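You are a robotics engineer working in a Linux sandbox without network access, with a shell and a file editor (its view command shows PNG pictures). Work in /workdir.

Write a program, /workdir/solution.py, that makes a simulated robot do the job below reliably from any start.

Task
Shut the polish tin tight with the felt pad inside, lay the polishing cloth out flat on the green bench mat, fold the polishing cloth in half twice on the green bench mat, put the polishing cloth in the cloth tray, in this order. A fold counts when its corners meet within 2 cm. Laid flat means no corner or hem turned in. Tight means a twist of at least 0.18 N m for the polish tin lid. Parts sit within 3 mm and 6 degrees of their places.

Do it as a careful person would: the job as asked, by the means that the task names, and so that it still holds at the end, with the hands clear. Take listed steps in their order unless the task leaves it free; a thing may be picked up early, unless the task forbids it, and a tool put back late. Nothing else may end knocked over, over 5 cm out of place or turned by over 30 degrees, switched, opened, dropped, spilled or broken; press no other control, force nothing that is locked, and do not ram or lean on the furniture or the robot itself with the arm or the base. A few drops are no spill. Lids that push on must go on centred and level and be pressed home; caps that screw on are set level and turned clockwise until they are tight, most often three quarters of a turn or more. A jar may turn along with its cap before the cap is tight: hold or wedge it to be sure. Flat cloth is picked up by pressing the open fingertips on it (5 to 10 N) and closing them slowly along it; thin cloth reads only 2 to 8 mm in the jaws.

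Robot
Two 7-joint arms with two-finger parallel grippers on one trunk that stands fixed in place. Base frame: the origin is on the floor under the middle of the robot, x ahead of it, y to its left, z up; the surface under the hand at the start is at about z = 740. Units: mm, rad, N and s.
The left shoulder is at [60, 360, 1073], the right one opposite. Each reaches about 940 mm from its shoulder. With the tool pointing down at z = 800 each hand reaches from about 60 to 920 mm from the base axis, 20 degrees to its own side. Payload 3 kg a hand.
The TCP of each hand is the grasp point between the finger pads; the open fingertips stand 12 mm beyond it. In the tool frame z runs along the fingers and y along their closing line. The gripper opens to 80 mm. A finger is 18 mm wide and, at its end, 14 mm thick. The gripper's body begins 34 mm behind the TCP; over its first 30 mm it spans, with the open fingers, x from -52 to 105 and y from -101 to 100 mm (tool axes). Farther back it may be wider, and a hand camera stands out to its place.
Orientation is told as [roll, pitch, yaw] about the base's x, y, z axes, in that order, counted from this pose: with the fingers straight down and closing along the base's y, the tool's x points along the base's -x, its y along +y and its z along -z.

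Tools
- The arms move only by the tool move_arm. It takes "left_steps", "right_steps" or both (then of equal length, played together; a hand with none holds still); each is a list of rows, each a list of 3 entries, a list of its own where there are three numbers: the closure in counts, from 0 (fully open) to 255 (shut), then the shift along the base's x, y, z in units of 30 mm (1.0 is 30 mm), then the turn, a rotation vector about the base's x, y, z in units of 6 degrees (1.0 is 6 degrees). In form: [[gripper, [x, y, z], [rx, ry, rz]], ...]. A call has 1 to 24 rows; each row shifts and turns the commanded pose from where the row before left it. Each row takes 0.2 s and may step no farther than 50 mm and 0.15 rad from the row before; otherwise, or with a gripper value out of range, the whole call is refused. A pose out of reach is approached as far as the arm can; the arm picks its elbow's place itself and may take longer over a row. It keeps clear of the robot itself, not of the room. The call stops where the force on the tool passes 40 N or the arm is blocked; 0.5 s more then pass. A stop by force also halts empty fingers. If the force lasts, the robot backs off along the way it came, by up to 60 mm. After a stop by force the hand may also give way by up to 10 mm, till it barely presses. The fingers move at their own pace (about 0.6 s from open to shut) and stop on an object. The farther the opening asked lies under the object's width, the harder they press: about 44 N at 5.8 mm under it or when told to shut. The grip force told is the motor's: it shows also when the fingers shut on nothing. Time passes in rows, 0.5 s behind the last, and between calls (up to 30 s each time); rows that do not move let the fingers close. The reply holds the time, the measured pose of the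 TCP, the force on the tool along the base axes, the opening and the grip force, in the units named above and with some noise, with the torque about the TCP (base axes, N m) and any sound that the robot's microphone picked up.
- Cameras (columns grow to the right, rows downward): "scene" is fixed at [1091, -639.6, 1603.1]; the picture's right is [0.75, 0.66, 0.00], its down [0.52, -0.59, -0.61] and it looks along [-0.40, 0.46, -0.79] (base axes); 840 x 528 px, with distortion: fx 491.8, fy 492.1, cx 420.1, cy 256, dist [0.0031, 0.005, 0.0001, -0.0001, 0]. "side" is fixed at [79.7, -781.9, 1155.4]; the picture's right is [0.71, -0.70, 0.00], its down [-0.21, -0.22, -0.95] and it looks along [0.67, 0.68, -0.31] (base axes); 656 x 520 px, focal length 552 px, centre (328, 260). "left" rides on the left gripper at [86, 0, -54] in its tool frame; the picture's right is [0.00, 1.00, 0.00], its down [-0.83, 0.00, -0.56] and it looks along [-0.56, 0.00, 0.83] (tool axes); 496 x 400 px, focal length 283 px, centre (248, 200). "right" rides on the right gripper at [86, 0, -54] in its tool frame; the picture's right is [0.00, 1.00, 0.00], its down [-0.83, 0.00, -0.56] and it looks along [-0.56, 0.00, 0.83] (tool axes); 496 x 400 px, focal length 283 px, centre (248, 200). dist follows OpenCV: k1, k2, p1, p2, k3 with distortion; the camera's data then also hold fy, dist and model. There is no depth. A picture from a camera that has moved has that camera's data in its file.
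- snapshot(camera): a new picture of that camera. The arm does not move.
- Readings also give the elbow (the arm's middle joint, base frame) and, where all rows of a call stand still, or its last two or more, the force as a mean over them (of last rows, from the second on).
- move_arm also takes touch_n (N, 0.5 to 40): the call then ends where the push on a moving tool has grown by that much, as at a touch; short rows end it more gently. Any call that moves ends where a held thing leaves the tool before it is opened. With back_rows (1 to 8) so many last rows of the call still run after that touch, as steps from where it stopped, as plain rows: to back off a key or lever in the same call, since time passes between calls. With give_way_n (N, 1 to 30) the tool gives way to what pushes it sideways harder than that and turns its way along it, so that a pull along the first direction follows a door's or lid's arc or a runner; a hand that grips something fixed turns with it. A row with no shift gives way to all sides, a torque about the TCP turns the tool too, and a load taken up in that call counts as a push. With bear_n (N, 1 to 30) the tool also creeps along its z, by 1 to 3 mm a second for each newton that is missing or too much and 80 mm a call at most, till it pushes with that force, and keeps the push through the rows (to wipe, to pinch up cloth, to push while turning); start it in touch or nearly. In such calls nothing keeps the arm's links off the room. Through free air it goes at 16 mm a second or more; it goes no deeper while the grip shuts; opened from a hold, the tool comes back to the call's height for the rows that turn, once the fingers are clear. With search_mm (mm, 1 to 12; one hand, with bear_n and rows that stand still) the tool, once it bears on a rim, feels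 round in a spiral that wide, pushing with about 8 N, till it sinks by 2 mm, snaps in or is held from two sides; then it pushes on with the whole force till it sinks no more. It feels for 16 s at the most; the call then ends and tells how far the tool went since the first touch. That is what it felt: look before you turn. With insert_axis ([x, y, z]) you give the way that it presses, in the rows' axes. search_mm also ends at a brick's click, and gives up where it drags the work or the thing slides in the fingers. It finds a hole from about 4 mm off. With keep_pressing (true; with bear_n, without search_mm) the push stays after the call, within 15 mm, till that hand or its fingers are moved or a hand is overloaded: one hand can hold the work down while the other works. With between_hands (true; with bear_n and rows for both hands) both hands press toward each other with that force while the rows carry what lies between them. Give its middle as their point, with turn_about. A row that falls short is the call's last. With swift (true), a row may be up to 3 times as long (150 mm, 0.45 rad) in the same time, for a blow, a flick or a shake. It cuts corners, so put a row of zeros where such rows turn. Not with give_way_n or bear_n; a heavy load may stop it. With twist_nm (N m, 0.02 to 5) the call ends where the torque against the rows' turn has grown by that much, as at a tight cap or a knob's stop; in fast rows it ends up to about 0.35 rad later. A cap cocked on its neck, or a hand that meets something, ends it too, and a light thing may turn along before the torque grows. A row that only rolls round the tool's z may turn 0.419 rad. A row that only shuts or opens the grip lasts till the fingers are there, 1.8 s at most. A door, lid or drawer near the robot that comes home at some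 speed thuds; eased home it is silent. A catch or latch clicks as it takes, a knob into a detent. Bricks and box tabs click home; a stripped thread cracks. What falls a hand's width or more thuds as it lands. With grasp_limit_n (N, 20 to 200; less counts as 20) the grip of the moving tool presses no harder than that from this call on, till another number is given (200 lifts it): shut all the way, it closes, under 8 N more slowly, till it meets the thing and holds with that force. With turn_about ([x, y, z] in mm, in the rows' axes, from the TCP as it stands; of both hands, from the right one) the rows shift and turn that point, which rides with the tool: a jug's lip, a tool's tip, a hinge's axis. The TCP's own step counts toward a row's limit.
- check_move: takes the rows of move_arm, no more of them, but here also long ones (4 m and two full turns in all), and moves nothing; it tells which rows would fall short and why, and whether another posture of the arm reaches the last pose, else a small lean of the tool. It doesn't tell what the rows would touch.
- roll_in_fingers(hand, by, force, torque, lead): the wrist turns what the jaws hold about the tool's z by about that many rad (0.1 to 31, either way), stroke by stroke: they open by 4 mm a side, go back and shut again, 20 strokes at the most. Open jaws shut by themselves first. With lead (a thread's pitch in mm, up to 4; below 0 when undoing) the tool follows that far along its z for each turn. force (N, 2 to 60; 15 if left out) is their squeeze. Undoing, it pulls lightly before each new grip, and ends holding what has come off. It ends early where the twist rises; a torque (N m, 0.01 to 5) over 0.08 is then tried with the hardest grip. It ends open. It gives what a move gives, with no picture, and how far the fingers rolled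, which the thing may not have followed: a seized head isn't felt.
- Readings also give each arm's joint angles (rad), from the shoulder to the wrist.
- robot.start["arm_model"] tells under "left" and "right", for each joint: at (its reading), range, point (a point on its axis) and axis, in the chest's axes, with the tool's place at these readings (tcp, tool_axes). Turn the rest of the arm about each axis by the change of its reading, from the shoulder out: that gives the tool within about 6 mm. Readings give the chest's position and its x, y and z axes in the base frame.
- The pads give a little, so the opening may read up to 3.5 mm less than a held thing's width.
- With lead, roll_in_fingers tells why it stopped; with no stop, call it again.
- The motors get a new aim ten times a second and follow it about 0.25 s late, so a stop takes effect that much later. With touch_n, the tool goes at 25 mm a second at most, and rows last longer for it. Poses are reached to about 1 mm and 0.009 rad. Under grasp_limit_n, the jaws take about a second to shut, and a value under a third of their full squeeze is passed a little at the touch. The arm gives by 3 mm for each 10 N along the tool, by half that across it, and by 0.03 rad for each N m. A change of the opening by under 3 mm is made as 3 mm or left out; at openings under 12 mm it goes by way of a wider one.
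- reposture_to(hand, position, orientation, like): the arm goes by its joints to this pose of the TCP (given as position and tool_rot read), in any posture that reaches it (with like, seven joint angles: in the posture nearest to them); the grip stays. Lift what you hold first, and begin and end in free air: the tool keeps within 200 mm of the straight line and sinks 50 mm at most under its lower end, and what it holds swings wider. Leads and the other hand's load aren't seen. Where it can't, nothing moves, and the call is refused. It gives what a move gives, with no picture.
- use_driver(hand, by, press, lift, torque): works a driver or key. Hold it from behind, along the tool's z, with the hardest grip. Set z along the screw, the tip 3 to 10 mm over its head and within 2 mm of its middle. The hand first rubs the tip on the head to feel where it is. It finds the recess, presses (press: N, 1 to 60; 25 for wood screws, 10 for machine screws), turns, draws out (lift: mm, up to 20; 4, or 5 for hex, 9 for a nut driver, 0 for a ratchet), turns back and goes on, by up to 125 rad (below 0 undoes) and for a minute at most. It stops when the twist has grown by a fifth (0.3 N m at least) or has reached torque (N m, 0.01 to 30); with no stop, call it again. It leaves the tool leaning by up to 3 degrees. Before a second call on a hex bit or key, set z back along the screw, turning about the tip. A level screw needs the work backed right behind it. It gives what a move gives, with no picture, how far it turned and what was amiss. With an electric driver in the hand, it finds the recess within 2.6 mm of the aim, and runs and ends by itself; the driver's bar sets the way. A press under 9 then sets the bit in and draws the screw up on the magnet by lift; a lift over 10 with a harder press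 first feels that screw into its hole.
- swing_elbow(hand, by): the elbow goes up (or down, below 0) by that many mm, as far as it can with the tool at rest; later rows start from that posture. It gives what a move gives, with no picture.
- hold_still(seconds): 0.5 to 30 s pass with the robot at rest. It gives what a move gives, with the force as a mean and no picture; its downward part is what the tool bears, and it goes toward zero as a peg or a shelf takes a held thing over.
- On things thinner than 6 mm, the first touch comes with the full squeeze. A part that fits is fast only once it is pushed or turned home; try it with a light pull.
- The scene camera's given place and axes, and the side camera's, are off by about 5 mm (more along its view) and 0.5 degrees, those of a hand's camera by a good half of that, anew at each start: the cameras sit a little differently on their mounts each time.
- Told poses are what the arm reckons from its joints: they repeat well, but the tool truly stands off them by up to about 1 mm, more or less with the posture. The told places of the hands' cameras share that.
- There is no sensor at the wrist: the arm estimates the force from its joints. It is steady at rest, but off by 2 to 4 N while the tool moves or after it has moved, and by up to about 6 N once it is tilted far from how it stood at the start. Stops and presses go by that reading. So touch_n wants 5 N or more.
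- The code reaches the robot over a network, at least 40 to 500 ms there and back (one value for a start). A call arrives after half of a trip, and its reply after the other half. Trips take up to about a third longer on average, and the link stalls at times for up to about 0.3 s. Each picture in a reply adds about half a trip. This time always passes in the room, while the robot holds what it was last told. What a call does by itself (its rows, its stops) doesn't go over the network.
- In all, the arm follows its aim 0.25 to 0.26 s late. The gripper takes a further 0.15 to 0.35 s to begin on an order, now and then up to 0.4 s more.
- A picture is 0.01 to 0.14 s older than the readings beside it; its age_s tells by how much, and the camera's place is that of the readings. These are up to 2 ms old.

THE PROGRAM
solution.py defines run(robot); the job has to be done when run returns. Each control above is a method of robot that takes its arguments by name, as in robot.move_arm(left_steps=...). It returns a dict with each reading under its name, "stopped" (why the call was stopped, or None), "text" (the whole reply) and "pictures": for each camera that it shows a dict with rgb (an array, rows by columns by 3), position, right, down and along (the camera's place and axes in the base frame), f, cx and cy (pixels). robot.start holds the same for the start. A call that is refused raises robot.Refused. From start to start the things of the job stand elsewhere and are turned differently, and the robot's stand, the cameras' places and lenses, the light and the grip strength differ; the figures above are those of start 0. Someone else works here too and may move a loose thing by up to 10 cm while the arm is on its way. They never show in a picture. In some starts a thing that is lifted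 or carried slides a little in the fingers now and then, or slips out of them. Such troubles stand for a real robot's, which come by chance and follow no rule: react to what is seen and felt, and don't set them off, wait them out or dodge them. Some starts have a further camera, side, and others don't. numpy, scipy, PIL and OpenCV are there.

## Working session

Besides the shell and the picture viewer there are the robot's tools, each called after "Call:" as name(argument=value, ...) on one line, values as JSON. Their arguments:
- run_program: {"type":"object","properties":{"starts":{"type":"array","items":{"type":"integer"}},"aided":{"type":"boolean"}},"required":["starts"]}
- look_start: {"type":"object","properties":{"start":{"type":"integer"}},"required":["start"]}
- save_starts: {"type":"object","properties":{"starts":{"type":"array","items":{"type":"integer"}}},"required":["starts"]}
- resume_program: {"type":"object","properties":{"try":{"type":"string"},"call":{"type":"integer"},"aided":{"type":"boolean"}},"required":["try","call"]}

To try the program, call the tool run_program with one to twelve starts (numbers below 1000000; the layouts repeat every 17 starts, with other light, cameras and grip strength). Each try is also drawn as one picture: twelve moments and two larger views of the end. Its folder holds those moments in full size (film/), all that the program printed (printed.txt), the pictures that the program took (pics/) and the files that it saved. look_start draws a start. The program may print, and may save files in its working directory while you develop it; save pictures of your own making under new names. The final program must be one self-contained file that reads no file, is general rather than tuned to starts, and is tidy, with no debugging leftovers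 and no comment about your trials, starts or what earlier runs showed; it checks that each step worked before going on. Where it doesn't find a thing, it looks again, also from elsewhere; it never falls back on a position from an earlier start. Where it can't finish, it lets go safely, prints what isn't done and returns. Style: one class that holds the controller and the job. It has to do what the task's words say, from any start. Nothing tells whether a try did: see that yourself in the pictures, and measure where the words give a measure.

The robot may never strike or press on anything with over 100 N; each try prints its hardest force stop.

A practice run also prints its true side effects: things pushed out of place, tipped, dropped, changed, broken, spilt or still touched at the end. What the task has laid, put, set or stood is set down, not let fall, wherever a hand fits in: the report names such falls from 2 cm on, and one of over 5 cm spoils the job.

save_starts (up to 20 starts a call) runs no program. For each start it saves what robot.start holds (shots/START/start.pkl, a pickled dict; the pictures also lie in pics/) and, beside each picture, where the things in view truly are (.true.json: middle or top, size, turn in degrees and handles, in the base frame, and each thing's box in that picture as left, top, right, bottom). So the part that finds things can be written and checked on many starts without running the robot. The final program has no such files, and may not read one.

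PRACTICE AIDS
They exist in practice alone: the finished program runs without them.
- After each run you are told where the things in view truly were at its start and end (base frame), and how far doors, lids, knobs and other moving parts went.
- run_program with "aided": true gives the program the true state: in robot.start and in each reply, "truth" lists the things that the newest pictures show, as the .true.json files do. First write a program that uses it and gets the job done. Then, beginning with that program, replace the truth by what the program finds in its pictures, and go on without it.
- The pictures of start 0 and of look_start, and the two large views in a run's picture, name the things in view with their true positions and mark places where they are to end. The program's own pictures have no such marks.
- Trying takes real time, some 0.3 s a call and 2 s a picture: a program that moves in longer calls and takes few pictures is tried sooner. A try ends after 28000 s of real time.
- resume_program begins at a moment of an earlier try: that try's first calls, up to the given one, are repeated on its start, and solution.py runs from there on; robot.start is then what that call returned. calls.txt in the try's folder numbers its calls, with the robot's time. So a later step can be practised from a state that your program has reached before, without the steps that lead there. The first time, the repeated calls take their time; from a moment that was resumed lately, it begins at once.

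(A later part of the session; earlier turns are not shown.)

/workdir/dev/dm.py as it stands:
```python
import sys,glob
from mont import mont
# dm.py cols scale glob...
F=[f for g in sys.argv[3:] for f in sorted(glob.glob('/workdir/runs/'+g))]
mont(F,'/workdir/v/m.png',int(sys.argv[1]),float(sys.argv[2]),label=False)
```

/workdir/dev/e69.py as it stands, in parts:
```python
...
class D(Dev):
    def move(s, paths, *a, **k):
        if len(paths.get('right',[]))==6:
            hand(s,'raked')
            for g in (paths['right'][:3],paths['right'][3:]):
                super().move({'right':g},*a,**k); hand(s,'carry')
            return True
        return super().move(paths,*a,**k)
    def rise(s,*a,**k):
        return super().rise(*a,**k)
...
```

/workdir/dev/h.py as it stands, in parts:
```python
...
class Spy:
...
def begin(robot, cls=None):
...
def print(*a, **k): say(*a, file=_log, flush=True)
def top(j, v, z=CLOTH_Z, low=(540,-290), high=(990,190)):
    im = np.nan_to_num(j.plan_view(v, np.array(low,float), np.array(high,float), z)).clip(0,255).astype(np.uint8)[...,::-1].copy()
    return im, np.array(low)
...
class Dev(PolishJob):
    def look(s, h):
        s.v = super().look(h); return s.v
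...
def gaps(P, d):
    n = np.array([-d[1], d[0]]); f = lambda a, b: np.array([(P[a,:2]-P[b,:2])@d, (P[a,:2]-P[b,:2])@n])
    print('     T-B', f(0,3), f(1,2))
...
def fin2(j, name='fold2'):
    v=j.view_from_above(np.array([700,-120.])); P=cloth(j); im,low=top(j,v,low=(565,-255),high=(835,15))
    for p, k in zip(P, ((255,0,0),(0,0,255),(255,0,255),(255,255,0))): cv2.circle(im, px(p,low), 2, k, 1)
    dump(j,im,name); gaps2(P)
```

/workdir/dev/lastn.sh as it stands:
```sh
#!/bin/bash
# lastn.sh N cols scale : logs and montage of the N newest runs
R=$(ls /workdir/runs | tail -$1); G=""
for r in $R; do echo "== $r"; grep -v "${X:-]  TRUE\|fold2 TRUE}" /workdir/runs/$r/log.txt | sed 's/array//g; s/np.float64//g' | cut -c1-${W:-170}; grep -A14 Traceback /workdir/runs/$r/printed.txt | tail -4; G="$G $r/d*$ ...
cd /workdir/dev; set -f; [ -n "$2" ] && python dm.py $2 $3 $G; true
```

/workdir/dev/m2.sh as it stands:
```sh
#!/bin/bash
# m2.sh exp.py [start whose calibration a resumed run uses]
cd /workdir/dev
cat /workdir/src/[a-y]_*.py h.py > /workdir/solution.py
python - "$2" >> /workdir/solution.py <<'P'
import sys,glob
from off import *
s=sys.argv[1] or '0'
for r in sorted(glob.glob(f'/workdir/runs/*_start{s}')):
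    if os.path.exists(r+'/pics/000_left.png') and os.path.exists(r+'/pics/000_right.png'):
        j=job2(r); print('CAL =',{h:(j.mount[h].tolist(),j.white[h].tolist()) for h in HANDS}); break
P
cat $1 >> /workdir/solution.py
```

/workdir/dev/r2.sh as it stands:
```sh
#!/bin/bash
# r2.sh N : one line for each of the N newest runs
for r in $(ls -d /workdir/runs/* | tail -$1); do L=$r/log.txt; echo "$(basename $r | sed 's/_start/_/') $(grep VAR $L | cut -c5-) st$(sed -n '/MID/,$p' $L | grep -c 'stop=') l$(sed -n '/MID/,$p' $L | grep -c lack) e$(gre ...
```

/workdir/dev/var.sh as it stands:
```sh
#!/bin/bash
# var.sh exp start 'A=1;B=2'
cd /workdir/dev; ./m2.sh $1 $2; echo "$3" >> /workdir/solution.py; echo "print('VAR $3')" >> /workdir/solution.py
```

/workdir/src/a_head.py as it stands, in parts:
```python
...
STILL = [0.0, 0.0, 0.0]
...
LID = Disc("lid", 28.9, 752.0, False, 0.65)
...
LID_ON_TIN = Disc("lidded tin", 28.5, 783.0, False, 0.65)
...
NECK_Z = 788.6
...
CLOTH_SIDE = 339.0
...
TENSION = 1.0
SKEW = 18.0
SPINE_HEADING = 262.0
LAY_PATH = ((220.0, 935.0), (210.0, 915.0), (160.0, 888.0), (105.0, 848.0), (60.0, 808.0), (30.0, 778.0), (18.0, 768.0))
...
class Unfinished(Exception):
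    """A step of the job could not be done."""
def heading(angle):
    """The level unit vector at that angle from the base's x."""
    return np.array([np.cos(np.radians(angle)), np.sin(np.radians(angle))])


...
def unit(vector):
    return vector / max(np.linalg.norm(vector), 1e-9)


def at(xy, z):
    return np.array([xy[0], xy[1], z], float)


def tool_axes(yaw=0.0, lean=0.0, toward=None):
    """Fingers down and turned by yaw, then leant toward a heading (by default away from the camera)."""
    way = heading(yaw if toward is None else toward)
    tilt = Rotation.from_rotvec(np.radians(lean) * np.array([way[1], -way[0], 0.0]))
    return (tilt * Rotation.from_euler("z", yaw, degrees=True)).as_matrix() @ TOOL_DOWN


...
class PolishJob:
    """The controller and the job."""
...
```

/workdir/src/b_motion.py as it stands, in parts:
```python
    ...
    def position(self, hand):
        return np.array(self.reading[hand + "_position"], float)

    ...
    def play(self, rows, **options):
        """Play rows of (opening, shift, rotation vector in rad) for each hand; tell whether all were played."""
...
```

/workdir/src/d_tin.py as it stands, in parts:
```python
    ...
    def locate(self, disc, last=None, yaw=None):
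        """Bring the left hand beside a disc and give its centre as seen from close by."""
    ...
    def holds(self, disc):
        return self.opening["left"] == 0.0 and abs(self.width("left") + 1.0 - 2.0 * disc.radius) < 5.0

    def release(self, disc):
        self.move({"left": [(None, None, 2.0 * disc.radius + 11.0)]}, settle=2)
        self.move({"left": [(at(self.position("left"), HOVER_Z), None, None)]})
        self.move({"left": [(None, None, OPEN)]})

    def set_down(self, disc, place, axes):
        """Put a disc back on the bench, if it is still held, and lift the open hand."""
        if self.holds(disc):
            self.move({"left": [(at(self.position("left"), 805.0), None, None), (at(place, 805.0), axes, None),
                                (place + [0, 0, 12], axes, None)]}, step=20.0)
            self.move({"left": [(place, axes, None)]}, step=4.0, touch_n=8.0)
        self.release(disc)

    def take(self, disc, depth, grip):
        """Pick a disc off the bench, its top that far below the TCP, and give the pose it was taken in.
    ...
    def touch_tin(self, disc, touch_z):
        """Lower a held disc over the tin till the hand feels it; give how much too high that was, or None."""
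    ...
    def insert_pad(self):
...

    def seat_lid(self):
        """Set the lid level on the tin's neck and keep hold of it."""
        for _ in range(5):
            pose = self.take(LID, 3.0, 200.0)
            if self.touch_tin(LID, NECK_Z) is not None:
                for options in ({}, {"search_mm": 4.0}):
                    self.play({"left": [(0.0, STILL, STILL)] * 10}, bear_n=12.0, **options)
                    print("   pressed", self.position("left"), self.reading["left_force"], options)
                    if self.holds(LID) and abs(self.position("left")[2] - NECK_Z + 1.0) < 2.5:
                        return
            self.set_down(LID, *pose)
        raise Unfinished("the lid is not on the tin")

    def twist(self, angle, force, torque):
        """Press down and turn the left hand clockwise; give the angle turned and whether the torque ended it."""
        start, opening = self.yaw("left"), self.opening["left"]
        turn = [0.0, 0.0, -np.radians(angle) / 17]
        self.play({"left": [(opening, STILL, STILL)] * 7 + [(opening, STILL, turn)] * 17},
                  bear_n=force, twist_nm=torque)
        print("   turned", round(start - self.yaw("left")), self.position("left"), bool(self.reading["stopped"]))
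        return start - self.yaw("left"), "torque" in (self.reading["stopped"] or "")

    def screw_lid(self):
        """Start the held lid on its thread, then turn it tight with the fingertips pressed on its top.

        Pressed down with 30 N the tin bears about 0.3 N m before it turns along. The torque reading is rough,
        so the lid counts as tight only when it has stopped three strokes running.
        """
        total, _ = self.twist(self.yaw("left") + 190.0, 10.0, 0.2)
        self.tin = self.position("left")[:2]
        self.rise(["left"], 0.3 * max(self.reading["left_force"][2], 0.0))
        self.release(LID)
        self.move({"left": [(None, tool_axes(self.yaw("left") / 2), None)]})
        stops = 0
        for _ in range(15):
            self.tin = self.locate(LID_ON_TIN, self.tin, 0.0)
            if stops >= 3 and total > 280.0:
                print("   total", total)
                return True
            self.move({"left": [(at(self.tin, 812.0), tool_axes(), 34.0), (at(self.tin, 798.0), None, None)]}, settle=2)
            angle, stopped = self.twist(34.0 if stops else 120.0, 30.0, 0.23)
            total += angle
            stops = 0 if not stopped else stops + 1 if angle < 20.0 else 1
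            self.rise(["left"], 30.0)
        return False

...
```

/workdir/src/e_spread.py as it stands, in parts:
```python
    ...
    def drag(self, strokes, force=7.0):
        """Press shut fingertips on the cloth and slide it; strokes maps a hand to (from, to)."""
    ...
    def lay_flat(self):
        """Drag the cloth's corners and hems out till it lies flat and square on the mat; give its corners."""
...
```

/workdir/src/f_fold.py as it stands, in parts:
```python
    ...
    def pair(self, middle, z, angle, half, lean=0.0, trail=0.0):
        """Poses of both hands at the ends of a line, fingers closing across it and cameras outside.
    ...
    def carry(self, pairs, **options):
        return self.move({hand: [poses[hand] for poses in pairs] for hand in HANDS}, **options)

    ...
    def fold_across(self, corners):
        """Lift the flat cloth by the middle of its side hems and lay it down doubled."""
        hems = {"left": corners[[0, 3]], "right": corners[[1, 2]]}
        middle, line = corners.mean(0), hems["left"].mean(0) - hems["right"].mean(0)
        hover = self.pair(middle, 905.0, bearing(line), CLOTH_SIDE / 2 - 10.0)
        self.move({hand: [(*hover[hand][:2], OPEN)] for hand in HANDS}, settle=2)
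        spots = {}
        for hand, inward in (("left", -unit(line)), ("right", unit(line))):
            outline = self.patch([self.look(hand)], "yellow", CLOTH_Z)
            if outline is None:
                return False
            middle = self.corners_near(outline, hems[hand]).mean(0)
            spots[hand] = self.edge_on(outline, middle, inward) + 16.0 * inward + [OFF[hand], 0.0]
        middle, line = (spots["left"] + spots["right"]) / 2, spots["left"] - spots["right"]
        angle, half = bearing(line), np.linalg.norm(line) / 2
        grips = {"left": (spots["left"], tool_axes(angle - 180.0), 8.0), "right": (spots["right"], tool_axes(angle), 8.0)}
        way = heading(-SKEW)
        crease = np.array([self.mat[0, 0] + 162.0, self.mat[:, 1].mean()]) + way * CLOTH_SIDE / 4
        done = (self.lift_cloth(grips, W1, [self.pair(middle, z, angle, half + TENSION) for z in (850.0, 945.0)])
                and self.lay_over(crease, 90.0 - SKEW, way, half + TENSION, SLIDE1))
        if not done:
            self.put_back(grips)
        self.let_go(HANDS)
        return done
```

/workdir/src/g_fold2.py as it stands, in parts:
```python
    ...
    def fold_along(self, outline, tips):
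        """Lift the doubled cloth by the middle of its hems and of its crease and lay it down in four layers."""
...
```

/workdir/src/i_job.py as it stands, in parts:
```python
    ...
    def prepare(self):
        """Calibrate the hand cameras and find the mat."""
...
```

View /workdir/v/m.png

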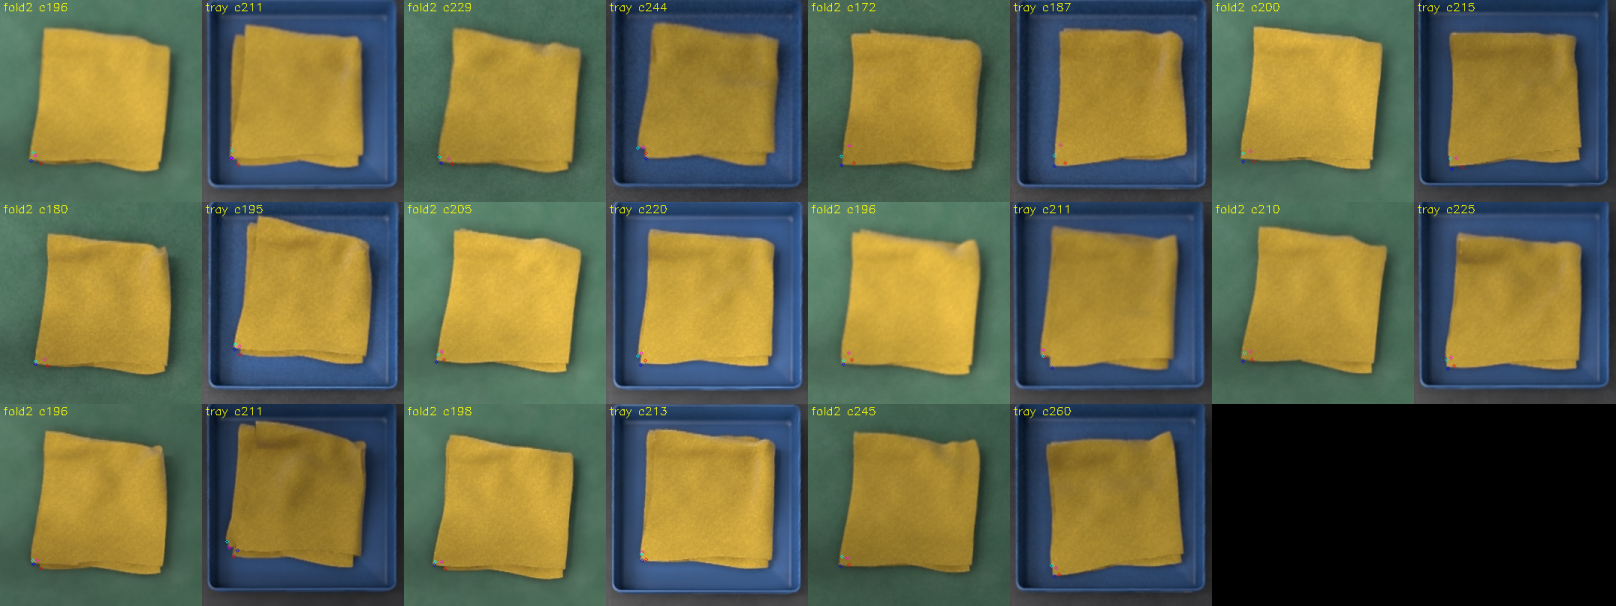

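```bash
cd /workdir; tail -12 runs/119_start65/log.txt | cut -c1-330; sed -n '44,62p' runs/119_start65/calls.txt | tr '\n' ';'; ls runs/119_start65/pics | grep -v json | tr '\n' ' '
```

```text
  [20] stop=stopped in row 9 (left hand): the force on the tool changed  ('l', [645.9, 236.9, 792.1], [0.1, -1.2, 1.4], 40.3) 
   touch [645.9 236.9 792.1] True
   pad? 1.0419577 [(array([645.6, 237.6]), np.float64(20.602466251254096), np.float64(1.0))]
   gripped 57.2 2 [-0.4 -0.1 -1.5]
   gripped 57.1 0 [ 0.1 -0.3  0.3]
  [51] stop=stopped in row 5 (left hand): the force on the tool changed  ('l', [645.8, 237.4, 800.1], [1.1, -1.9, 0.1], 56.0) 
   touch [645.8 237.4 800.1] True
   pressed [646.9 237.2 795. ] [-1.2, -0.1, 11.4] {}
   pressed [646.9 238.3 795.1] [0.1, -3.1, 6.4] {'search_mm': 4.0}
  [54] stop=stopped in row 12 (left hand): the force on the tool passed  ('l', [824.0, 256.6, 795.6], [2.0, -1.1, -1.6], 56.0) stops so far: 1, the hardest at 40 N
  [55] stop=stopped in row 3 (left hand): the force on the tool changed  ('l', [824.5, 256.5, 794.8], [1.8, -1.9, -0.1], 56.0) stops so far: 1, the hardest at 40 N
Stopped: the lid is not found. Not done: shut the polish tin over the felt pad; lay the cloth out flat; fold the cloth twice; put the cloth in the tray.
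44 57.2 s move_arm;45 59.4 s move_arm;46 62.2 s move_arm;47 63.8 s move_arm;48 65.4 s move_arm;49 65.5 s snapshot;50 67.4 s move_arm;51 68.8 s move_arm;52 71.4 s move_arm;53 88.2 s move_arm;54 91.2 s move_arm;55 92.3 s move_arm;56 93.9 s move_arm;57 94.9 s move_arm;58 96.0 s move_arm;59 98.0 s move_arm;60 98.1 s snapshot;61 100.1 s move_arm;62 100.1 s snapshot;000_left.png 000_right.png 000_scene.png 000_side.png 002_right.png 004_right.png 007_left.png 009_left.png 011_left.png 014_left.png 021_left.png 031_left.png 033_left.png 036_left.png 049_left.png 052_left.png 059_left.png 073_left.png 076_left.png 078_left.png 080_left.png 083_left.png 085_left.png 
```

```bash
cd /workdir; cat > dev/e75.py <<'P'
def run(robot):
    j = begin(robot, Dev)
    j.play({"left": [(0.0, STILL, STILL)] * 10}, bear_n=12.0, search_mm=4.0)
    print([l for l in j.reading['text'].split('\n') if not l.startswith(('left_','right_','time','chest'))])
    a=j.look('left')['rgb']; cv2.imwrite('d001_now.png', a.clip(0,255).astype(np.uint8)[...,::-1])
    print(j.robot.truth['polish tin lid'], j.robot.truth.get('polish tin'))
P
dev/var.sh e75.py 65 'X=0'
```

```text
(no output)
```

Call:
resume_program(try="119_start65", call=52, aided=true)

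```text
start 65: the program ran to its end; ended at 88 s after 2 calls; force stops 0; side effects: polish lid is still touched; picture: runs/120_start65/film.png
truly, at the start (base frame, mm): polish tin middle [645.0, 238.0, 760.0], turned -65.0 degrees; felt pad middle [679.0, 353.0, 746.0], turned -54.0 degrees; polish tin lid middle [832.0, 255.0, 746.0], turned -79.0 degrees; polishing cloth middle [765.0, -29.0, 759.0], its own corners [[660.0, 30.0, 745.0], [696.0, -147.0, 745.0], [853.0, -96.0, 745.0], [822.0, 88.0, 745.0]], 33% lying open; green bench mat top [765.0, -50.0, 744.0], turned -90.0 degrees; cloth tray top [765.0, -415.0, 744.0], turned -90.0 degrees; cloth tray middle [765.0, -415.0, 755.0], turned -90.0 degrees
truly, at the end (base frame, mm): polish tin middle [647.0, 238.0, 760.0], turned -65.0 degrees; felt pad middle [648.0, 238.0, 773.0], turned -54.0 degrees; polish tin lid middle [647.0, 238.0, 780.0], turned -79.0 degrees; polishing cloth middle [765.0, -29.0, 759.0], its own corners [[660.0, 30.0, 745.0], [696.0, -147.0, 745.0], [853.0, -96.0, 745.0], [822.0, 88.0, 745.0]], 33% lying open; green bench mat top [765.0, -50.0, 744.0], turned -90.0 degrees; cloth tray top [765.0, -415.0, 744.0], turned -90.0 degrees
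```

```bash
cd /workdir; cat runs/120*/log.txt | cut -c1-700; python - <<'P'
import cv2,numpy as np,glob
ims=[cv2.imread(f) for f in ['runs/119_start65/pics/052_left.png', glob.glob('runs/120*/d001_now.png')[0]]]
import re
for s in (55,):
    fs=sorted(glob.glob(f'runs/119_start{s}/pics/*_left.png'))
    print([f[-12:-9] for f in fs[:12]])
    ims.append(cv2.imread(fs[7]))
cv2.imwrite('v/m.png',np.hstack(ims))
P
```

```text
VAR X=0
["left joints allow a turn about the tool's z of: [4.538, -2.443]", 'the left tool went since the first touch: [-0.2, 1.2, 0.0]']
{'name': 'polish tin lid', 'centre': [647.0, 238.0, 780.0], 'size': [58.0, 58.0, 12.0], 'yaw': -79.0, 'tilt': 0, 'foot_top_z': [773.0, 786.0]} {'name': 'polish tin', 'centre': [647.0, 238.0, 760.0], 'size': [56.0, 56.0, 40.0], 'yaw': -65.0, 'tilt': 0, 'foot_top_z': [740.0, 780.0]}
['000', '007', '010', '012', '015', '017', '020', '022', '030', '040', '042', '045']
```

View /workdir/v/m.png

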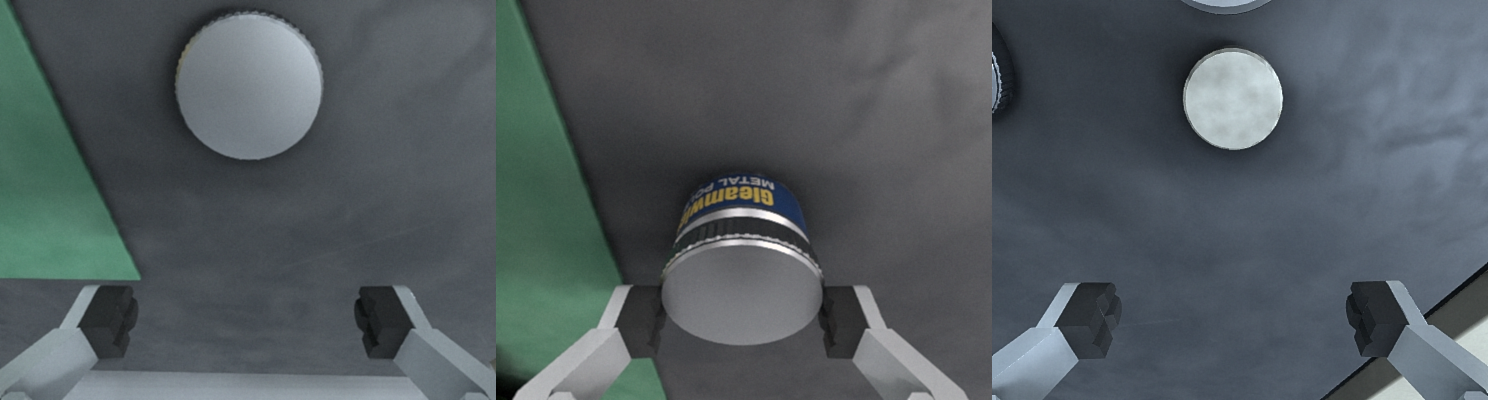

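```bash
cd /workdir; for r in runs/113_* runs/119_*; do awk '/   touch/{gsub(/[][]/," "); t=$4} /pressed \[/{gsub(/[][]/," "); z=$4} /   turned/{gsub(/[][]/," "); printf "t%s p%s %s:%.1f | ", t, z, $2, $5-z; exit}' $r/log.txt; done; echo; grep -h "turned" runs/119_start59/log.txt runs/119_start61/log.txt runs/119_start57/log.txt | tr -s ' ' | tr '\n' ';'
```

```text
t795. p789.1 190:-2.2 | t794.9 p789.3 190:-2.1 | t788.3 p788.2 190:-2.4 | t792.7 p787.6 190:-2.1 | t791.8 p787.8 190:-2.4 | t794.1 p788.3 190:-1.9 | t794.1 p788.9 190:-2.1 | t790.9 p787.9 191:-2.1 | t793. p789.2 190:-2.2 | t793.2 p787.9 190:-2.4 | t790.2 p787.7 22:-0.2 | t792.8 p788.7 190:-2.2 | t789.4 p789.1 190:-2.1 | t791.3 p787.3 211:-2.6 | t788.1 p788.1 190:-2.1 | t790.3 p787.6 190:-2.0 | t793.7 p787.8 12:-0.1 | 
 turned 22 [644.2 225.9 787.5] True; turned 16 [647.7 226.3 797.7] True; turned 11 [648.4 225.9 797.7] True; turned 34 [651.1 224.6 796.8] False; turned 120 [653. 223.5 795.5] False; turned 120 [655.3 223.7 794.2] False; turned 54 [658.7 222.5 794.3] True; turned 2 [660.3 220.5 794.3] True; turned 0 [660. 220.6 794.2] True; turned 190 [641.8 260.5 787. ] False; turned 72 [645.8 262. 795.5] True; turned 34 [647.8 260.9 794.6] False; turned 120 [649.3 258. 794.1] False; turned 6 [652.7 256.6 794.5] True; turned 4 [655.4 256.4 794.7] True; turned 2 [658.3 255.8 794.4] True; turned 190 [668.1 234.7 787. ] False; turned 120 [669.9 234.4 794.5] False; turned 108 [674.9 233.2 794.2] True; turned 1 [676.4 229.9 794.2] True; turned 3 [680.5 229.9 794. ] True;
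```

```bash
cd /workdir; python - <<'P'
p='src/d_tin.py'; s=open(p).read()
a=s.index('    def seat_lid'); b=s.index('    def twist(')
s=s[:a]+s[b:]
a=s.index('    def screw_lid')
s=s[:a]+'''    def start_thread(self):
        """Press the held lid on the neck and turn it; give the angle turned if it sank with the thread, else 0."""
        for options in ({}, {"search_mm": 4.0}):
            self.play({"left": [(0.0, STILL, STILL)] * 10}, bear_n=12.0, **options)
            print("   pressed", self.position("left"), self.reading["left_force"], options)
            if self.position("left")[2] < NECK_Z + 1.5:
                break
        height, turned = self.position("left")[2], 0.0
        for _ in range(4):
            if turned < 90.0 and self.holds(LID):
                turned += self.twist(self.yaw("left") + 190.0, 10.0, 0.25)[0]
        threaded = self.holds(LID) and turned >= 90.0 and height - self.position("left")[2] > turned / 180.0
        return turned if threaded else 0.0

    def seat_lid(self):
        """Start the lid on the tin's thread and let it go; give the angle turned."""
        for _ in range(5):
            place, axes = self.take(LID, 3.0, 200.0)
            yaw = self.yaw("left")
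            turned = self.touch_tin(LID, NECK_Z) is not None and self.start_thread()
            self.rise(["left"], 0.3 * max(self.reading["left_force"][2], 0.0))
            if turned:
                self.tin = self.position("left")[:2]
                self.release(LID)
                self.move({"left": [(None, tool_axes(self.yaw("left") / 2), None)]})
                return turned
            self.move({"left": [(None, tool_axes(turn), None) for turn in np.linspace(self.yaw("left"), yaw, 3)]})
            self.set_down(LID, place, axes)
        raise Unfinished("the lid is not on the tin")

    def tighten_lid(self, turned):
        """Turn the lid tight with the fingertips pressed on its top.

        Pressed down with 30 N the tin bears about 0.3 N m before it turns along. The torque reading is rough,
        so the lid counts as tight only when it has stopped three strokes running, or seven short of a full turn.
        """
        stops = 0
        for _ in range(20):
            self.tin = self.locate(LID_ON_TIN, self.tin, 0.0)
            if stops >= (3 if turned > 350.0 else 7):
                print("   total", turned)
                return
            self.move({"left": [(at(self.tin, 812.0), tool_axes(), 34.0), (at(self.tin, 798.0), None, None)]}, settle=2)
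            angle, stopped = self.twist(34.0 if stops or turned > 350.0 else 120.0, 30.0, 0.23)
            turned += angle
            stops = 0 if not stopped else stops + 1 if angle < 20.0 else 1
            self.rise(["left"], 30.0)
        raise Unfinished("the lid is not tight")

    def shut_tin(self):
        self.insert_pad()
        self.tighten_lid(self.seat_lid())
'''
s=s.replace('''            self.move({"left": [(at(self.position("left"), 805.0), None, None), (at(place, 805.0), axes, None),
''','''            self.move({"left": [(at(self.position("left"), 812.0), None, None), (at(place, 812.0), axes, None),
''')
open(p,'w').write(s)
P
for s in 57 60 62; do grep -h "HANG\|MID\|folded TRUE" runs/119_start$s/log.txt | cut -c1-60 | tail -3; done
cat > dev/e76.py <<'P'
def offs(j):
    j.look('left'); P=np.array(j.robot.truth['polishing cloth']['own_corners']); d=heading(-8); n=heading(82); c=P[:,:2].mean(0)
    return ' '.join(f"{k}({(p[:2]-c)@d:.0f},{(p[:2]-c)@n:.0f})" for k,p in zip('ABCD',P))+' max %.0f' % max(np.linalg.norm(a-b) for a in P for b in P)
def poses(j,mid,z,half,ll,rl,tl,tr):
    a=172.; L=at(mid+half*heading(a),z); R=at(mid-half*heading(a),z)
    rot=lambda t: Rotation.from_rotvec(np.radians(t)*at(heading(a-180),0)).as_matrix()
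    return {'left':(L,rot(tl)@tool_axes(a-180,ll),None),'right':(R,rot(tr)@tool_axes(a,rl),None)}
def run(robot):
    j = begin(robot, Dev); half=np.linalg.norm((j.position('left')-j.position('right'))[:2])/2-1; crease=np.array([682.,-207]); way=heading(262)
    for v in VARS:
        p=dict(T=1,SL=24,LL=24,RL=0,TL=0,TR=18,PATH=LAY_PATH); p.update(v)
        P=[]
        for back,z in p['PATH']:
            f=np.clip((z-768)/35,0,1)
            P.append(poses(j,crease-way*back+heading(172)*p['SL']*np.clip((back-18)/87,0,1),z,half+p['T'],24+(p['LL']-24)*(f if p['LL']>24 else 1),p['RL'],p['TL']*f,min(p['TR'],18+(p['TR']-18)*f)))
        ok=j.carry(P[:1],step=25.,settle=3) and j.carry(P[1:],step=18.)
        print({k:(x if k!='PATH' else x[-3:]) for k,x in v.items()},offs(j),ok or j.reading['text'][-150:])
        j.carry([poses(j,crease-way*b,z,half+p['T'],24,0,0,18) for b,z in ((50,810),(150,900))],step=25.)
P2=((220,935),(210,915),(160,888),(105,848),(40,815),(0,805),(-14,785),(-20,768))
P3=((220,935),(210,915),(160,870),(105,815),(60,780),(30,768),(-20,768))
P4=((220,935),(215,905),(190,870),(150,830),(110,795),(75,768))
VARS=[{},{},dict(T=-8),dict(T=-4),dict(PATH=P2),dict(PATH=P2,TL=18,TR=35),dict(PATH=P3),dict(PATH=P4),dict(LL=14),dict(RL=10),dict(RL=-8),dict(T=4),dict(T=7),{}]
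P
dev/var.sh e76.py 60 'X=0'
```

```text
  [151 t=311.9] folded TRUE (698,139,3) (588,-184,2) (596,-1
  MID edge-tips 0.5073231834658739 -1.4702018786154132
  [166] HANG A(-2,18,z32) B(10,-2,z35) C(26,-4,z28) D(10,6,z
  [184 t=349.8] folded TRUE (701,139,3) (586,-183,2) (591,-1
  MID edge-tips -0.7723304813073409 -4.041264146375646
  [199] HANG A(3,29,z37) B(16,9,z35) C(17,13,z35) D(11,18,z3
  [189 t=325.1] folded TRUE (703,142,3) (589,-180,2) (598,-1
  MID edge-tips -1.3094069236598986 -3.2261179634969266
  [204] HANG A(8,23,z34) B(14,0,z35) C(21,9,z33) D(18,16,z32
```

Call:
resume_program(try="119_start60", call=198, aided=true)

```text
start 60: the program ran to its end; ended at 514 s after 56 calls; force stops 1, the hardest at 40 N; side effects: polish cloth is still touched; picture: runs/121_start60/film.png
truly, at the start (base frame, mm): polish tin middle [662.0, 237.0, 760.0], turned -115.0 degrees; felt pad middle [740.0, 241.0, 746.0], turned -95.0 degrees; polish tin lid middle [840.0, 257.0, 746.0], turned -87.0 degrees; polishing cloth middle [765.0, -29.0, 759.0], its own corners [[660.0, 30.0, 745.0], [696.0, -147.0, 745.0], [853.0, -97.0, 745.0], [822.0, 87.0, 745.0]], 33% lying open; green bench mat top [765.0, -50.0, 744.0], turned -90.0 degrees; cloth tray top [765.0, -415.0, 744.0], turned -90.0 degrees; cloth tray middle [765.0, -415.0, 755.0], turned -90.0 degrees
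truly, at the end (base frame, mm): polish tin middle [677.0, 236.0, 760.0], turned -140.0 degrees; felt pad middle [677.0, 236.0, 773.0], turned -120.0 degrees; polish tin lid middle [677.0, 236.0, 776.0], turned -119.0 degrees; polishing cloth middle [703.0, -54.0, 820.0], its own corners [[638.0, -20.0, 745.0], [616.0, -38.0, 745.0], [617.0, -25.0, 745.0], [651.0, -28.0, 747.0]], 8% lying open; green bench mat top [765.0, -50.0, 744.0], turned -90.0 degrees; cloth tray top [765.0, -415.0, 744.0], turned -90.0 degrees; cloth tray middle [765.0, -415.0, 755.0], turned -90.0 degrees
```

```bash
cd /workdir; X=zzz W=200 dev/lastn.sh 1
```

```text
== 121_start60
VAR X=0
{} A(-7,5) B(-4,-7) C(8,-1) D(3,3) max 17 True
{} A(-3,6) B(-9,-8) C(5,-2) D(7,5) max 21 True
{'T': -8} A(-1,7) B(-14,-17) C(1,4) D(13,6) max 36 True
{'T': -4} A(-1,5) B(-12,-14) C(-1,2) D(14,7) max 34 True
{'PATH': ((0, 805), (-14, 785), (-20, 768))} A(-2,4) B(-5,-11) C(-4,2) D(11,4) max 22 True
{'PATH': ((0, 805), (-14, 785), (-20, 768)), 'TL': 18, 'TR': 35} A(0,5) B(-7,-10) C(-7,1) D(13,5) max 25 True
{'PATH': ((60, 780), (30, 768), (-20, 768))} A(2,6) B(-8,-10) C(-7,-0) D(13,4) max 26 True
{'PATH': ((150, 830), (110, 795), (75, 768))} A(2,7) B(-6,-12) C(-9,1) D(13,5) max 25 True
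  [34] stop=None ('l', [610.9, 10.1, 912.2], [0.6, 0.4, -2.4], 4.0) ('r', [761.5, -18.5, 908.8], [-1.2, 0.7, 0.9], 2.2) left hand OOR: row 3 (row 3: the arm would meet the other arm; short by 8.0 mm a
{'LL': 14} A(2,17) B(-2,-18) C(-11,-8) D(11,9) max 35 1.396]
chest position: [0.1, -0.1, 1072.9]
chest axes: [[1.0, 0.0, -0.0001], [0.0, 1.0, 0.0], [0.0001, 0.0, 1.0]]
stops so far: 1, the hardest at 40 N
{'RL': 10} A(5,6) B(-10,-10) C(-12,1) D(16,3) max 30 True
  [42] stop=None ('l', [610.1, 9.9, 911.8], [0.5, 1.7, -1.5], 4.0) ('r', [761.2, -18.2, 908.1], [-0.9, -0.4, 1.0], 2.2) left hand OOR: row 3 (row 3: the arm would meet the other arm; short by 8.0 mm a
{'RL': -8} A(4,18) B(-8,-18) C(-11,-10) D(15,10) max 38 .396]
chest position: [-0.0, -0.2, 1072.9]
chest axes: [[1.0, 0.0, 0.0], [0.0, 1.0, 0.0001], [0.0, -0.0001, 1.0]]
stops so far: 1, the hardest at 40 N
{'T': 4} A(4,5) B(-9,-9) C(-11,1) D(16,3) max 28 True
{'T': 7} A(2,5) B(-7,-9) C(-11,1) D(15,3) max 26 True
{} A(4,5) B(-11,-9) C(-12,1) D(19,2) max 33 True
```

```bash
cd /workdir; cat > dev/e77.py <<'P'
class D(Dev):
    def pinch(s,grips,*a):
        P=np.array(s.robot.truth['polishing cloth']['own_corners']); ok=PolishJob.pinch(s,grips,*a)
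        s.look('left'); Q=np.array(s.robot.truth['polishing cloth']['own_corners']); print('PULL',np.linalg.norm((P-Q)[:,:2],axis=1)); return ok
    def folded_corners(s,w):
        o,t=PolishJob.folded_corners(s,w); gaps(np.array(s.robot.truth['polishing cloth']['own_corners']),w); return o,t
ENDS=0;MIDDLE=0
def run(robot):
    j = begin(robot, D); j.mat=np.array([[552,-267],[979,168.]])
    o,t=j.folded_corners(heading(-SKEW)); side=unit(t[3]-t[2]); way=np.array([side[1],-side[0]])
    if ENDS:
        j.drag({h:(p:=e-70*way+i*22, p+way*ENDS) for h,e,i in (('left',t[3],-side),('right',t[2],side))})
        o,t=j.folded_corners(heading(-SKEW))
    if MIDDLE:
        p=t[:2].mean(0)+45*way; j.drag({'left':(p,p-way*MIDDLE)}); o,t=j.folded_corners(heading(-SKEW))
    j.fold_along(o,t); fin2(j)
P
sed -i 's/ \$(grep FOLD2/ $(grep T-B $L | tail -1 | cut -c9- | tr -s " ") $(grep FOLD2/' dev/r2.sh
dev/var.sh e77.py 52 'ENDS=20'
```

```text
(no output)
```

Call:
resume_program(try="113_start52", call=160, aided=true)

```text
start 52: the program ran to its end; ended at 364 s after 44 calls; force stops 1, the hardest at 40 N; side effects: none; picture: runs/122_start52/film.png
truly, at the start (base frame, mm): polish tin middle [687.0, 235.0, 760.0], turned -112.0 degrees; felt pad middle [807.0, 321.0, 746.0], turned -122.0 degrees; polish tin lid middle [805.0, 237.0, 746.0], turned -76.0 degrees; polishing cloth middle [765.0, -29.0, 759.0], its own corners [[660.0, 30.0, 745.0], [696.0, -147.0, 745.0], [853.0, -96.0, 745.0], [822.0, 88.0, 745.0]], 33% lying open; green bench mat top [765.0, -50.0, 744.0], turned -90.0 degrees; cloth tray top [765.0, -415.0, 744.0], turned -90.0 degrees; cloth tray middle [765.0, -415.0, 755.0], turned -90.0 degrees
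truly, at the end (base frame, mm): polish tin middle [695.0, 234.0, 760.0], turned -122.0 degrees; polish tin lid middle [695.0, 234.0, 776.0], turned -94.0 degrees; polishing cloth middle [702.0, -115.0, 752.0], its own corners [[647.0, -22.0, 750.0], [645.0, -32.0, 745.0], [622.0, -30.0, 745.0], [621.0, -29.0, 747.0]], 27% lying open; green bench mat top [765.0, -50.0, 744.0], turned -90.0 degrees; cloth tray top [765.0, -415.0, 744.0], turned -90.0 degrees; cloth tray middle [765.0, -415.0, 755.0], turned -90.0 degrees
```

```bash
cd /workdir; dev/var.sh e77.py 52 'INSET=26'
```

```text
(no output)
```

Call:
resume_program(try="113_start52", call=160, aided=true)

```text
start 52: the program ran to its end; ended at 331 s after 20 calls; force stops 0; side effects: none; picture: runs/123_start52/film.png
truly, at the start (base frame, mm): polish tin middle [687.0, 235.0, 760.0], turned -112.0 degrees; felt pad middle [807.0, 321.0, 746.0], turned -122.0 degrees; polish tin lid middle [805.0, 237.0, 746.0], turned -76.0 degrees; polishing cloth middle [765.0, -29.0, 759.0], its own corners [[660.0, 30.0, 745.0], [696.0, -147.0, 745.0], [853.0, -96.0, 745.0], [822.0, 88.0, 745.0]], 33% lying open; green bench mat top [765.0, -50.0, 744.0], turned -90.0 degrees; cloth tray top [765.0, -415.0, 744.0], turned -90.0 degrees; cloth tray middle [765.0, -415.0, 755.0], turned -90.0 degrees
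truly, at the end (base frame, mm): polish tin middle [695.0, 234.0, 760.0], turned -122.0 degrees; polish tin lid middle [695.0, 234.0, 776.0], turned -94.0 degrees; polishing cloth middle [696.0, -122.0, 752.0], its own corners [[621.0, -29.0, 750.0], [623.0, -44.0, 745.0], [635.0, -27.0, 745.0], [629.0, -28.0, 747.0]], 26% lying open; green bench mat top [765.0, -50.0, 744.0], turned -90.0 degrees; cloth tray top [765.0, -415.0, 744.0], turned -90.0 degrees; cloth tray middle [765.0, -415.0, 755.0], turned -90.0 degrees
```

```bash
cd /workdir; dev/var.sh e77.py 52 'WR=68'
```

```text
(no output)
```

Call:
resume_program(try="113_start52", call=160, aided=true)

```text
start 52: the program ran to its end; ended at 331 s after 20 calls; force stops 0; side effects: none; picture: runs/124_start52/film.png
truly, at the start (base frame, mm): polish tin middle [687.0, 235.0, 760.0], turned -112.0 degrees; felt pad middle [807.0, 321.0, 746.0], turned -122.0 degrees; polish tin lid middle [805.0, 237.0, 746.0], turned -76.0 degrees; polishing cloth middle [765.0, -29.0, 759.0], its own corners [[660.0, 30.0, 745.0], [696.0, -147.0, 745.0], [853.0, -96.0, 745.0], [822.0, 88.0, 745.0]], 33% lying open; green bench mat top [765.0, -50.0, 744.0], turned -90.0 degrees; cloth tray top [765.0, -415.0, 744.0], turned -90.0 degrees; cloth tray middle [765.0, -415.0, 755.0], turned -90.0 degrees
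truly, at the end (base frame, mm): polish tin middle [695.0, 234.0, 760.0], turned -122.0 degrees; polish tin lid middle [695.0, 234.0, 776.0], turned -94.0 degrees; polishing cloth middle [691.0, -127.0, 749.0], its own corners [[618.0, -33.0, 750.0], [603.0, -61.0, 745.0], [631.0, -35.0, 745.0], [627.0, -31.0, 746.0]], 27% lying open; green bench mat top [765.0, -50.0, 744.0], turned -90.0 degrees; cloth tray top [765.0, -415.0, 744.0], turned -90.0 degrees; cloth tray middle [765.0, -415.0, 755.0], turned -90.0 degrees
```

```bash
cd /workdir; dev/var.sh e77.py 52 'TENSION=6'
```

```text
(no output)
```

Call:
resume_program(try="113_start52", call=160, aided=true)

```text
start 52: the program ran to its end; ended at 331 s after 20 calls; force stops 0; side effects: none; picture: runs/125_start52/film.png
truly, at the start (base frame, mm): polish tin middle [687.0, 235.0, 760.0], turned -112.0 degrees; felt pad middle [807.0, 321.0, 746.0], turned -122.0 degrees; polish tin lid middle [805.0, 237.0, 746.0], turned -76.0 degrees; polishing cloth middle [765.0, -29.0, 759.0], its own corners [[660.0, 30.0, 745.0], [696.0, -147.0, 745.0], [853.0, -96.0, 745.0], [822.0, 88.0, 745.0]], 33% lying open; green bench mat top [765.0, -50.0, 744.0], turned -90.0 degrees; cloth tray top [765.0, -415.0, 744.0], turned -90.0 degrees; cloth tray middle [765.0, -415.0, 755.0], turned -90.0 degrees
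truly, at the end (base frame, mm): polish tin middle [695.0, 234.0, 760.0], turned -122.0 degrees; polish tin lid middle [695.0, 234.0, 776.0], turned -94.0 degrees; polishing cloth middle [696.0, -119.0, 750.0], its own corners [[612.0, -30.0, 749.0], [621.0, -40.0, 745.0], [637.0, -34.0, 746.0], [625.0, -26.0, 747.0]], 27% lying open; green bench mat top [765.0, -50.0, 744.0], turned -90.0 degrees; cloth tray top [765.0, -415.0, 744.0], turned -90.0 degrees; cloth tray middle [765.0, -415.0, 755.0], turned -90.0 degrees
```

```bash
cd /workdir; dev/r2.sh 4; X=. dev/lastn.sh 4 4 1 >/dev/null
```

```text
122_52 ENDS=20 st1 l6 e0,0 w 1.7  [12.4 16.5 11.4 18.1]  [15.2 1.8] [14.2 -1.7] A(12,8) B(12,-2) C(-11,-3) D(-13,-3) max 27.1|
123_52 INSET=26 st0 l3 e12,16 w 4.0 2.0  [20.1 19.7 14. 19.4]  [-3.5 1. ] [-4.4 -2.5] A(-6,2) B(-2,-12) C(7,6) D(1,4) max 20.8|
124_52 WR=68 st0 l3 e12,16 w 3.3 5.9  [18.9 37.6 26.3 16.6]  [-3.5 1. ] [-4.4 -2.5] A(-3,7) B(-14,-23) C(10,7) D(6,10) max 38.4|
125_52 TENSION=6 st0 l3 e12,16 w 4.3 5.3  [20. 18.8 14.1 20. ]  [-3.5 1. ] [-4.4 -2.5] A(-12,1) B(-2,-8) C(13,0) D(0,7) max 25.5|
```

View /workdir/v/m.png

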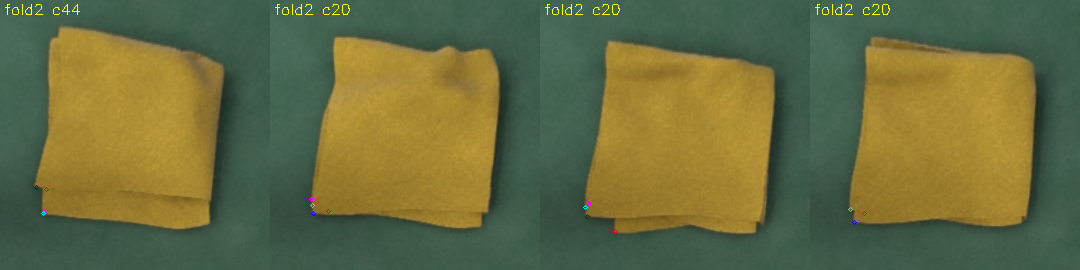

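```bash
cd /workdir; cp -r src src_midlift; python - <<'P'
p='src/f_fold.py'; s=open(p).read()
s=s.replace("crease = np.array([self.mat[0, 0] + 162.0, self.mat[:, 1].mean()]) + way * CLOTH_SIDE / 4","crease = np.array([self.mat[0, 0] + 193.0, self.mat[:, 1].mean() + 2.0])")
open(p,'w').write(s)
p='src/a_head.py'; s=open(p).read()
s=s.replace("SKEW = 18.0","SKEW = 8.0")
open(p,'w').write(s)
P
cat > dev/e78.py <<'P'
def chk(j,goal):
    st={}
    for h,(p,a) in goal.items():
        st[h+'_steps']=[[0,((p-j.position(h))/30).tolist(),(np.degrees(Rotation.from_matrix(a@j.axes(h).T).as_rotvec())/6).tolist()]]
    t=j.robot.check_move(**st)['text']
    return 'meet' if 'meet' in t else 'OOR' if 'short' in t and 'no row' not in t else 'ok'
def run(robot):
    j = D(Spy(robot)); j.prepare()
    c=j.lay_flat(); j.fold_across(c); o,t=j.folded_corners(heading(-SKEW))
    a=180-SKEW
    j.carry([j.pair(np.array([660.,-60]),850,a,85,24,10)])
    for y in (-185,-150):
      for half in (70,76):
        m=np.array([646.,y]); out=[]
        for ll,rl,tr in ((24,0,0),(24,0,5),(16,8,5),(12,12,5),(20,10,5),(0,24,5),(30,0,5),(24,0,18),(16,16,5)):
            R=Rotation.from_rotvec(np.radians(tr)*at(heading(a-180),0)).as_matrix()@tool_axes(a,rl)
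            out.append(f'{ll},{rl},{tr}:'+chk(j,{'left':(at(m+half*heading(a),760),tool_axes(a-180,ll)),'right':(at(m-half*heading(a),760),R)}))
        print('CHK',y,half,*out)
class D(Dev): pass
P
dev/var.sh e78.py 0 'X=0'
```

```text
(no output)
```

Call:
run_program(starts=[67,68,69], aided=true)

```text
start 67: the program ran to its end; ended at 152 s after 96 calls; force stops 0; side effects: none; picture: runs/126_start67/film.png
truly, at the start (base frame, mm): polish tin middle [697.0, 284.0, 760.0], turned -88.0 degrees; felt pad middle [760.0, 357.0, 746.0], turned -83.0 degrees; polish tin lid middle [804.0, 240.0, 746.0], turned -113.0 degrees; polishing cloth middle [765.0, -29.0, 759.0], its own corners [[660.0, 30.0, 745.0], [696.0, -147.0, 745.0], [853.0, -97.0, 745.0], [822.0, 87.0, 745.0]], 33% lying open; green bench mat top [765.0, -50.0, 744.0], turned -90.0 degrees; cloth tray top [765.0, -415.0, 744.0], turned -90.0 degrees; cloth tray middle [765.0, -415.0, 755.0], turned -90.0 degrees
truly, at the end (base frame, mm): polish tin middle [697.0, 284.0, 760.0], turned -88.0 degrees; felt pad middle [760.0, 357.0, 746.0], turned -83.0 degrees; polish tin lid middle [804.0, 240.0, 746.0], turned -113.0 degrees; polishing cloth middle [662.0, -31.0, 746.0], its own corners [[608.0, 157.0, 747.0], [559.0, -183.0, 746.0], [563.0, -190.0, 745.0], [613.0, 148.0, 745.0]], 52% lying open; green bench mat top [765.0, -50.0, 744.0], turned -90.0 degrees; cloth tray top [765.0, -415.0, 744.0], turned -90.0 degrees; cloth tray middle [765.0, -415.0, 755.0], turned -90.0 degrees

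start 68: the program ran to its end; ended at 147 s after 106 calls; force stops 0; side effects: none; picture: runs/126_start68/film.png
truly, at the start (base frame, mm): polish tin middle [674.0, 251.0, 760.0], turned -78.0 degrees; felt pad middle [795.0, 379.0, 746.0], turned -65.0 degrees; polish tin lid middle [816.0, 240.0, 746.0], turned -101.0 degrees; polishing cloth middle [765.0, -29.0, 759.0], its own corners [[660.0, 30.0, 745.0], [696.0, -147.0, 745.0], [853.0, -96.0, 745.0], [822.0, 88.0, 745.0]], 33% lying open; green bench mat top [765.0, -50.0, 744.0], turned -90.0 degrees; cloth tray top [765.0, -415.0, 744.0], turned -90.0 degrees
truly, at the end (base frame, mm): polish tin middle [674.0, 251.0, 760.0], turned -78.0 degrees; felt pad middle [795.0, 379.0, 746.0], turned -65.0 degrees; polish tin lid middle [816.0, 240.0, 746.0], turned -101.0 degrees; polishing cloth middle [662.0, -31.0, 746.0], its own corners [[610.0, 157.0, 747.0], [559.0, -181.0, 746.0], [563.0, -189.0, 745.0], [613.0, 148.0, 745.0]], 53% lying open; green bench mat top [765.0, -50.0, 744.0], turned -90.0 degrees; cloth tray top [765.0, -415.0, 744.0], turned -90.0 degrees; cloth tray middle [765.0, -415.0, 755.0], turned -90.0 degrees

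start 69: the program ran to its end; ended at 130 s after 96 calls; force stops 0; side effects: none; picture: runs/126_start69/film.png
truly, at the start (base frame, mm): polish tin middle [687.0, 235.0, 760.0], turned -112.0 degrees; felt pad middle [807.0, 321.0, 746.0], turned -122.0 degrees; polish tin lid middle [805.0, 237.0, 746.0], turned -76.0 degrees; polishing cloth middle [765.0, -29.0, 759.0], its own corners [[660.0, 30.0, 745.0], [696.0, -147.0, 745.0], [853.0, -96.0, 745.0], [822.0, 88.0, 745.0]], 33% lying open; green bench mat top [765.0, -50.0, 744.0], turned -90.0 degrees; cloth tray top [765.0, -415.0, 744.0], turned -90.0 degrees; cloth tray middle [765.0, -415.0, 755.0], turned -90.0 degrees
truly, at the end (base frame, mm): polish tin middle [687.0, 235.0, 760.0], turned -112.0 degrees; felt pad middle [807.0, 321.0, 746.0], turned -122.0 degrees; polish tin lid middle [805.0, 237.0, 746.0], turned -76.0 degrees; polishing cloth middle [668.0, -37.0, 747.0], its own corners [[612.0, 153.0, 747.0], [569.0, -187.0, 745.0], [587.0, -203.0, 745.0], [613.0, 138.0, 745.0]], 52% lying open; green bench mat top [765.0, -50.0, 744.0], turned -90.0 degrees; cloth tray top [765.0, -415.0, 744.0], turned -90.0 degrees; cloth tray middle [765.0, -415.0, 755.0], turned -90.0 degrees
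```

```bash
cd /workdir; for r in runs/126_*; do grep "folded TRUE\|T-B\|tips" $r/log.txt | tr -s ' ' | tr '\n' ' '; echo; done; grep -h CHK runs/126_start67/log.txt;  X=. P=folded dev/lastn.sh 3 3 1 >/dev/null
```

```text
 [59 t=133.5] folded TRUE (608,157,3) (559,-183,2) (563,-190,1) (613,148,1) open 0.52 top 760.0  tips [ 611. 156. 565. -190. 728. -219. 775. 123.]  T-B [-6.2 8.2] [-4.9 6.4] 
 [69 t=138.1] folded TRUE (610,157,3) (559,-181,2) (563,-189,1) (613,148,1) open 0.53 top 760.0  tips [ 612. 158. 564. -189. 728. -218. 776. 125.]  T-B [-4.2 8.5] [-5.1 7.4] 
 [59 t=121.0] folded TRUE (612,153,3) (569,-187,1) (587,-203,1) (613,138,1) open 0.52 top 763.0  tips [ 617. 153. 572. -186. 723. -222. 782. 119.]  T-B [-3.1 14.7] [-20.1 13.3] 
CHK -185 70 24,0,0:ok 24,0,5:ok 16,8,5:ok 12,12,5:ok 20,10,5:ok 0,24,5:meet 30,0,5:ok 24,0,18:ok 16,16,5:ok
CHK -185 76 24,0,0:ok 24,0,5:ok 16,8,5:ok 12,12,5:ok 20,10,5:ok 0,24,5:ok 30,0,5:ok 24,0,18:ok 16,16,5:ok
CHK -150 70 24,0,0:ok 24,0,5:ok 16,8,5:ok 12,12,5:ok 20,10,5:ok 0,24,5:ok 30,0,5:ok 24,0,18:ok 16,16,5:ok
CHK -150 76 24,0,0:ok 24,0,5:ok 16,8,5:ok 12,12,5:ok 20,10,5:ok 0,24,5:ok 30,0,5:ok 24,0,18:ok 16,16,5:ok
```

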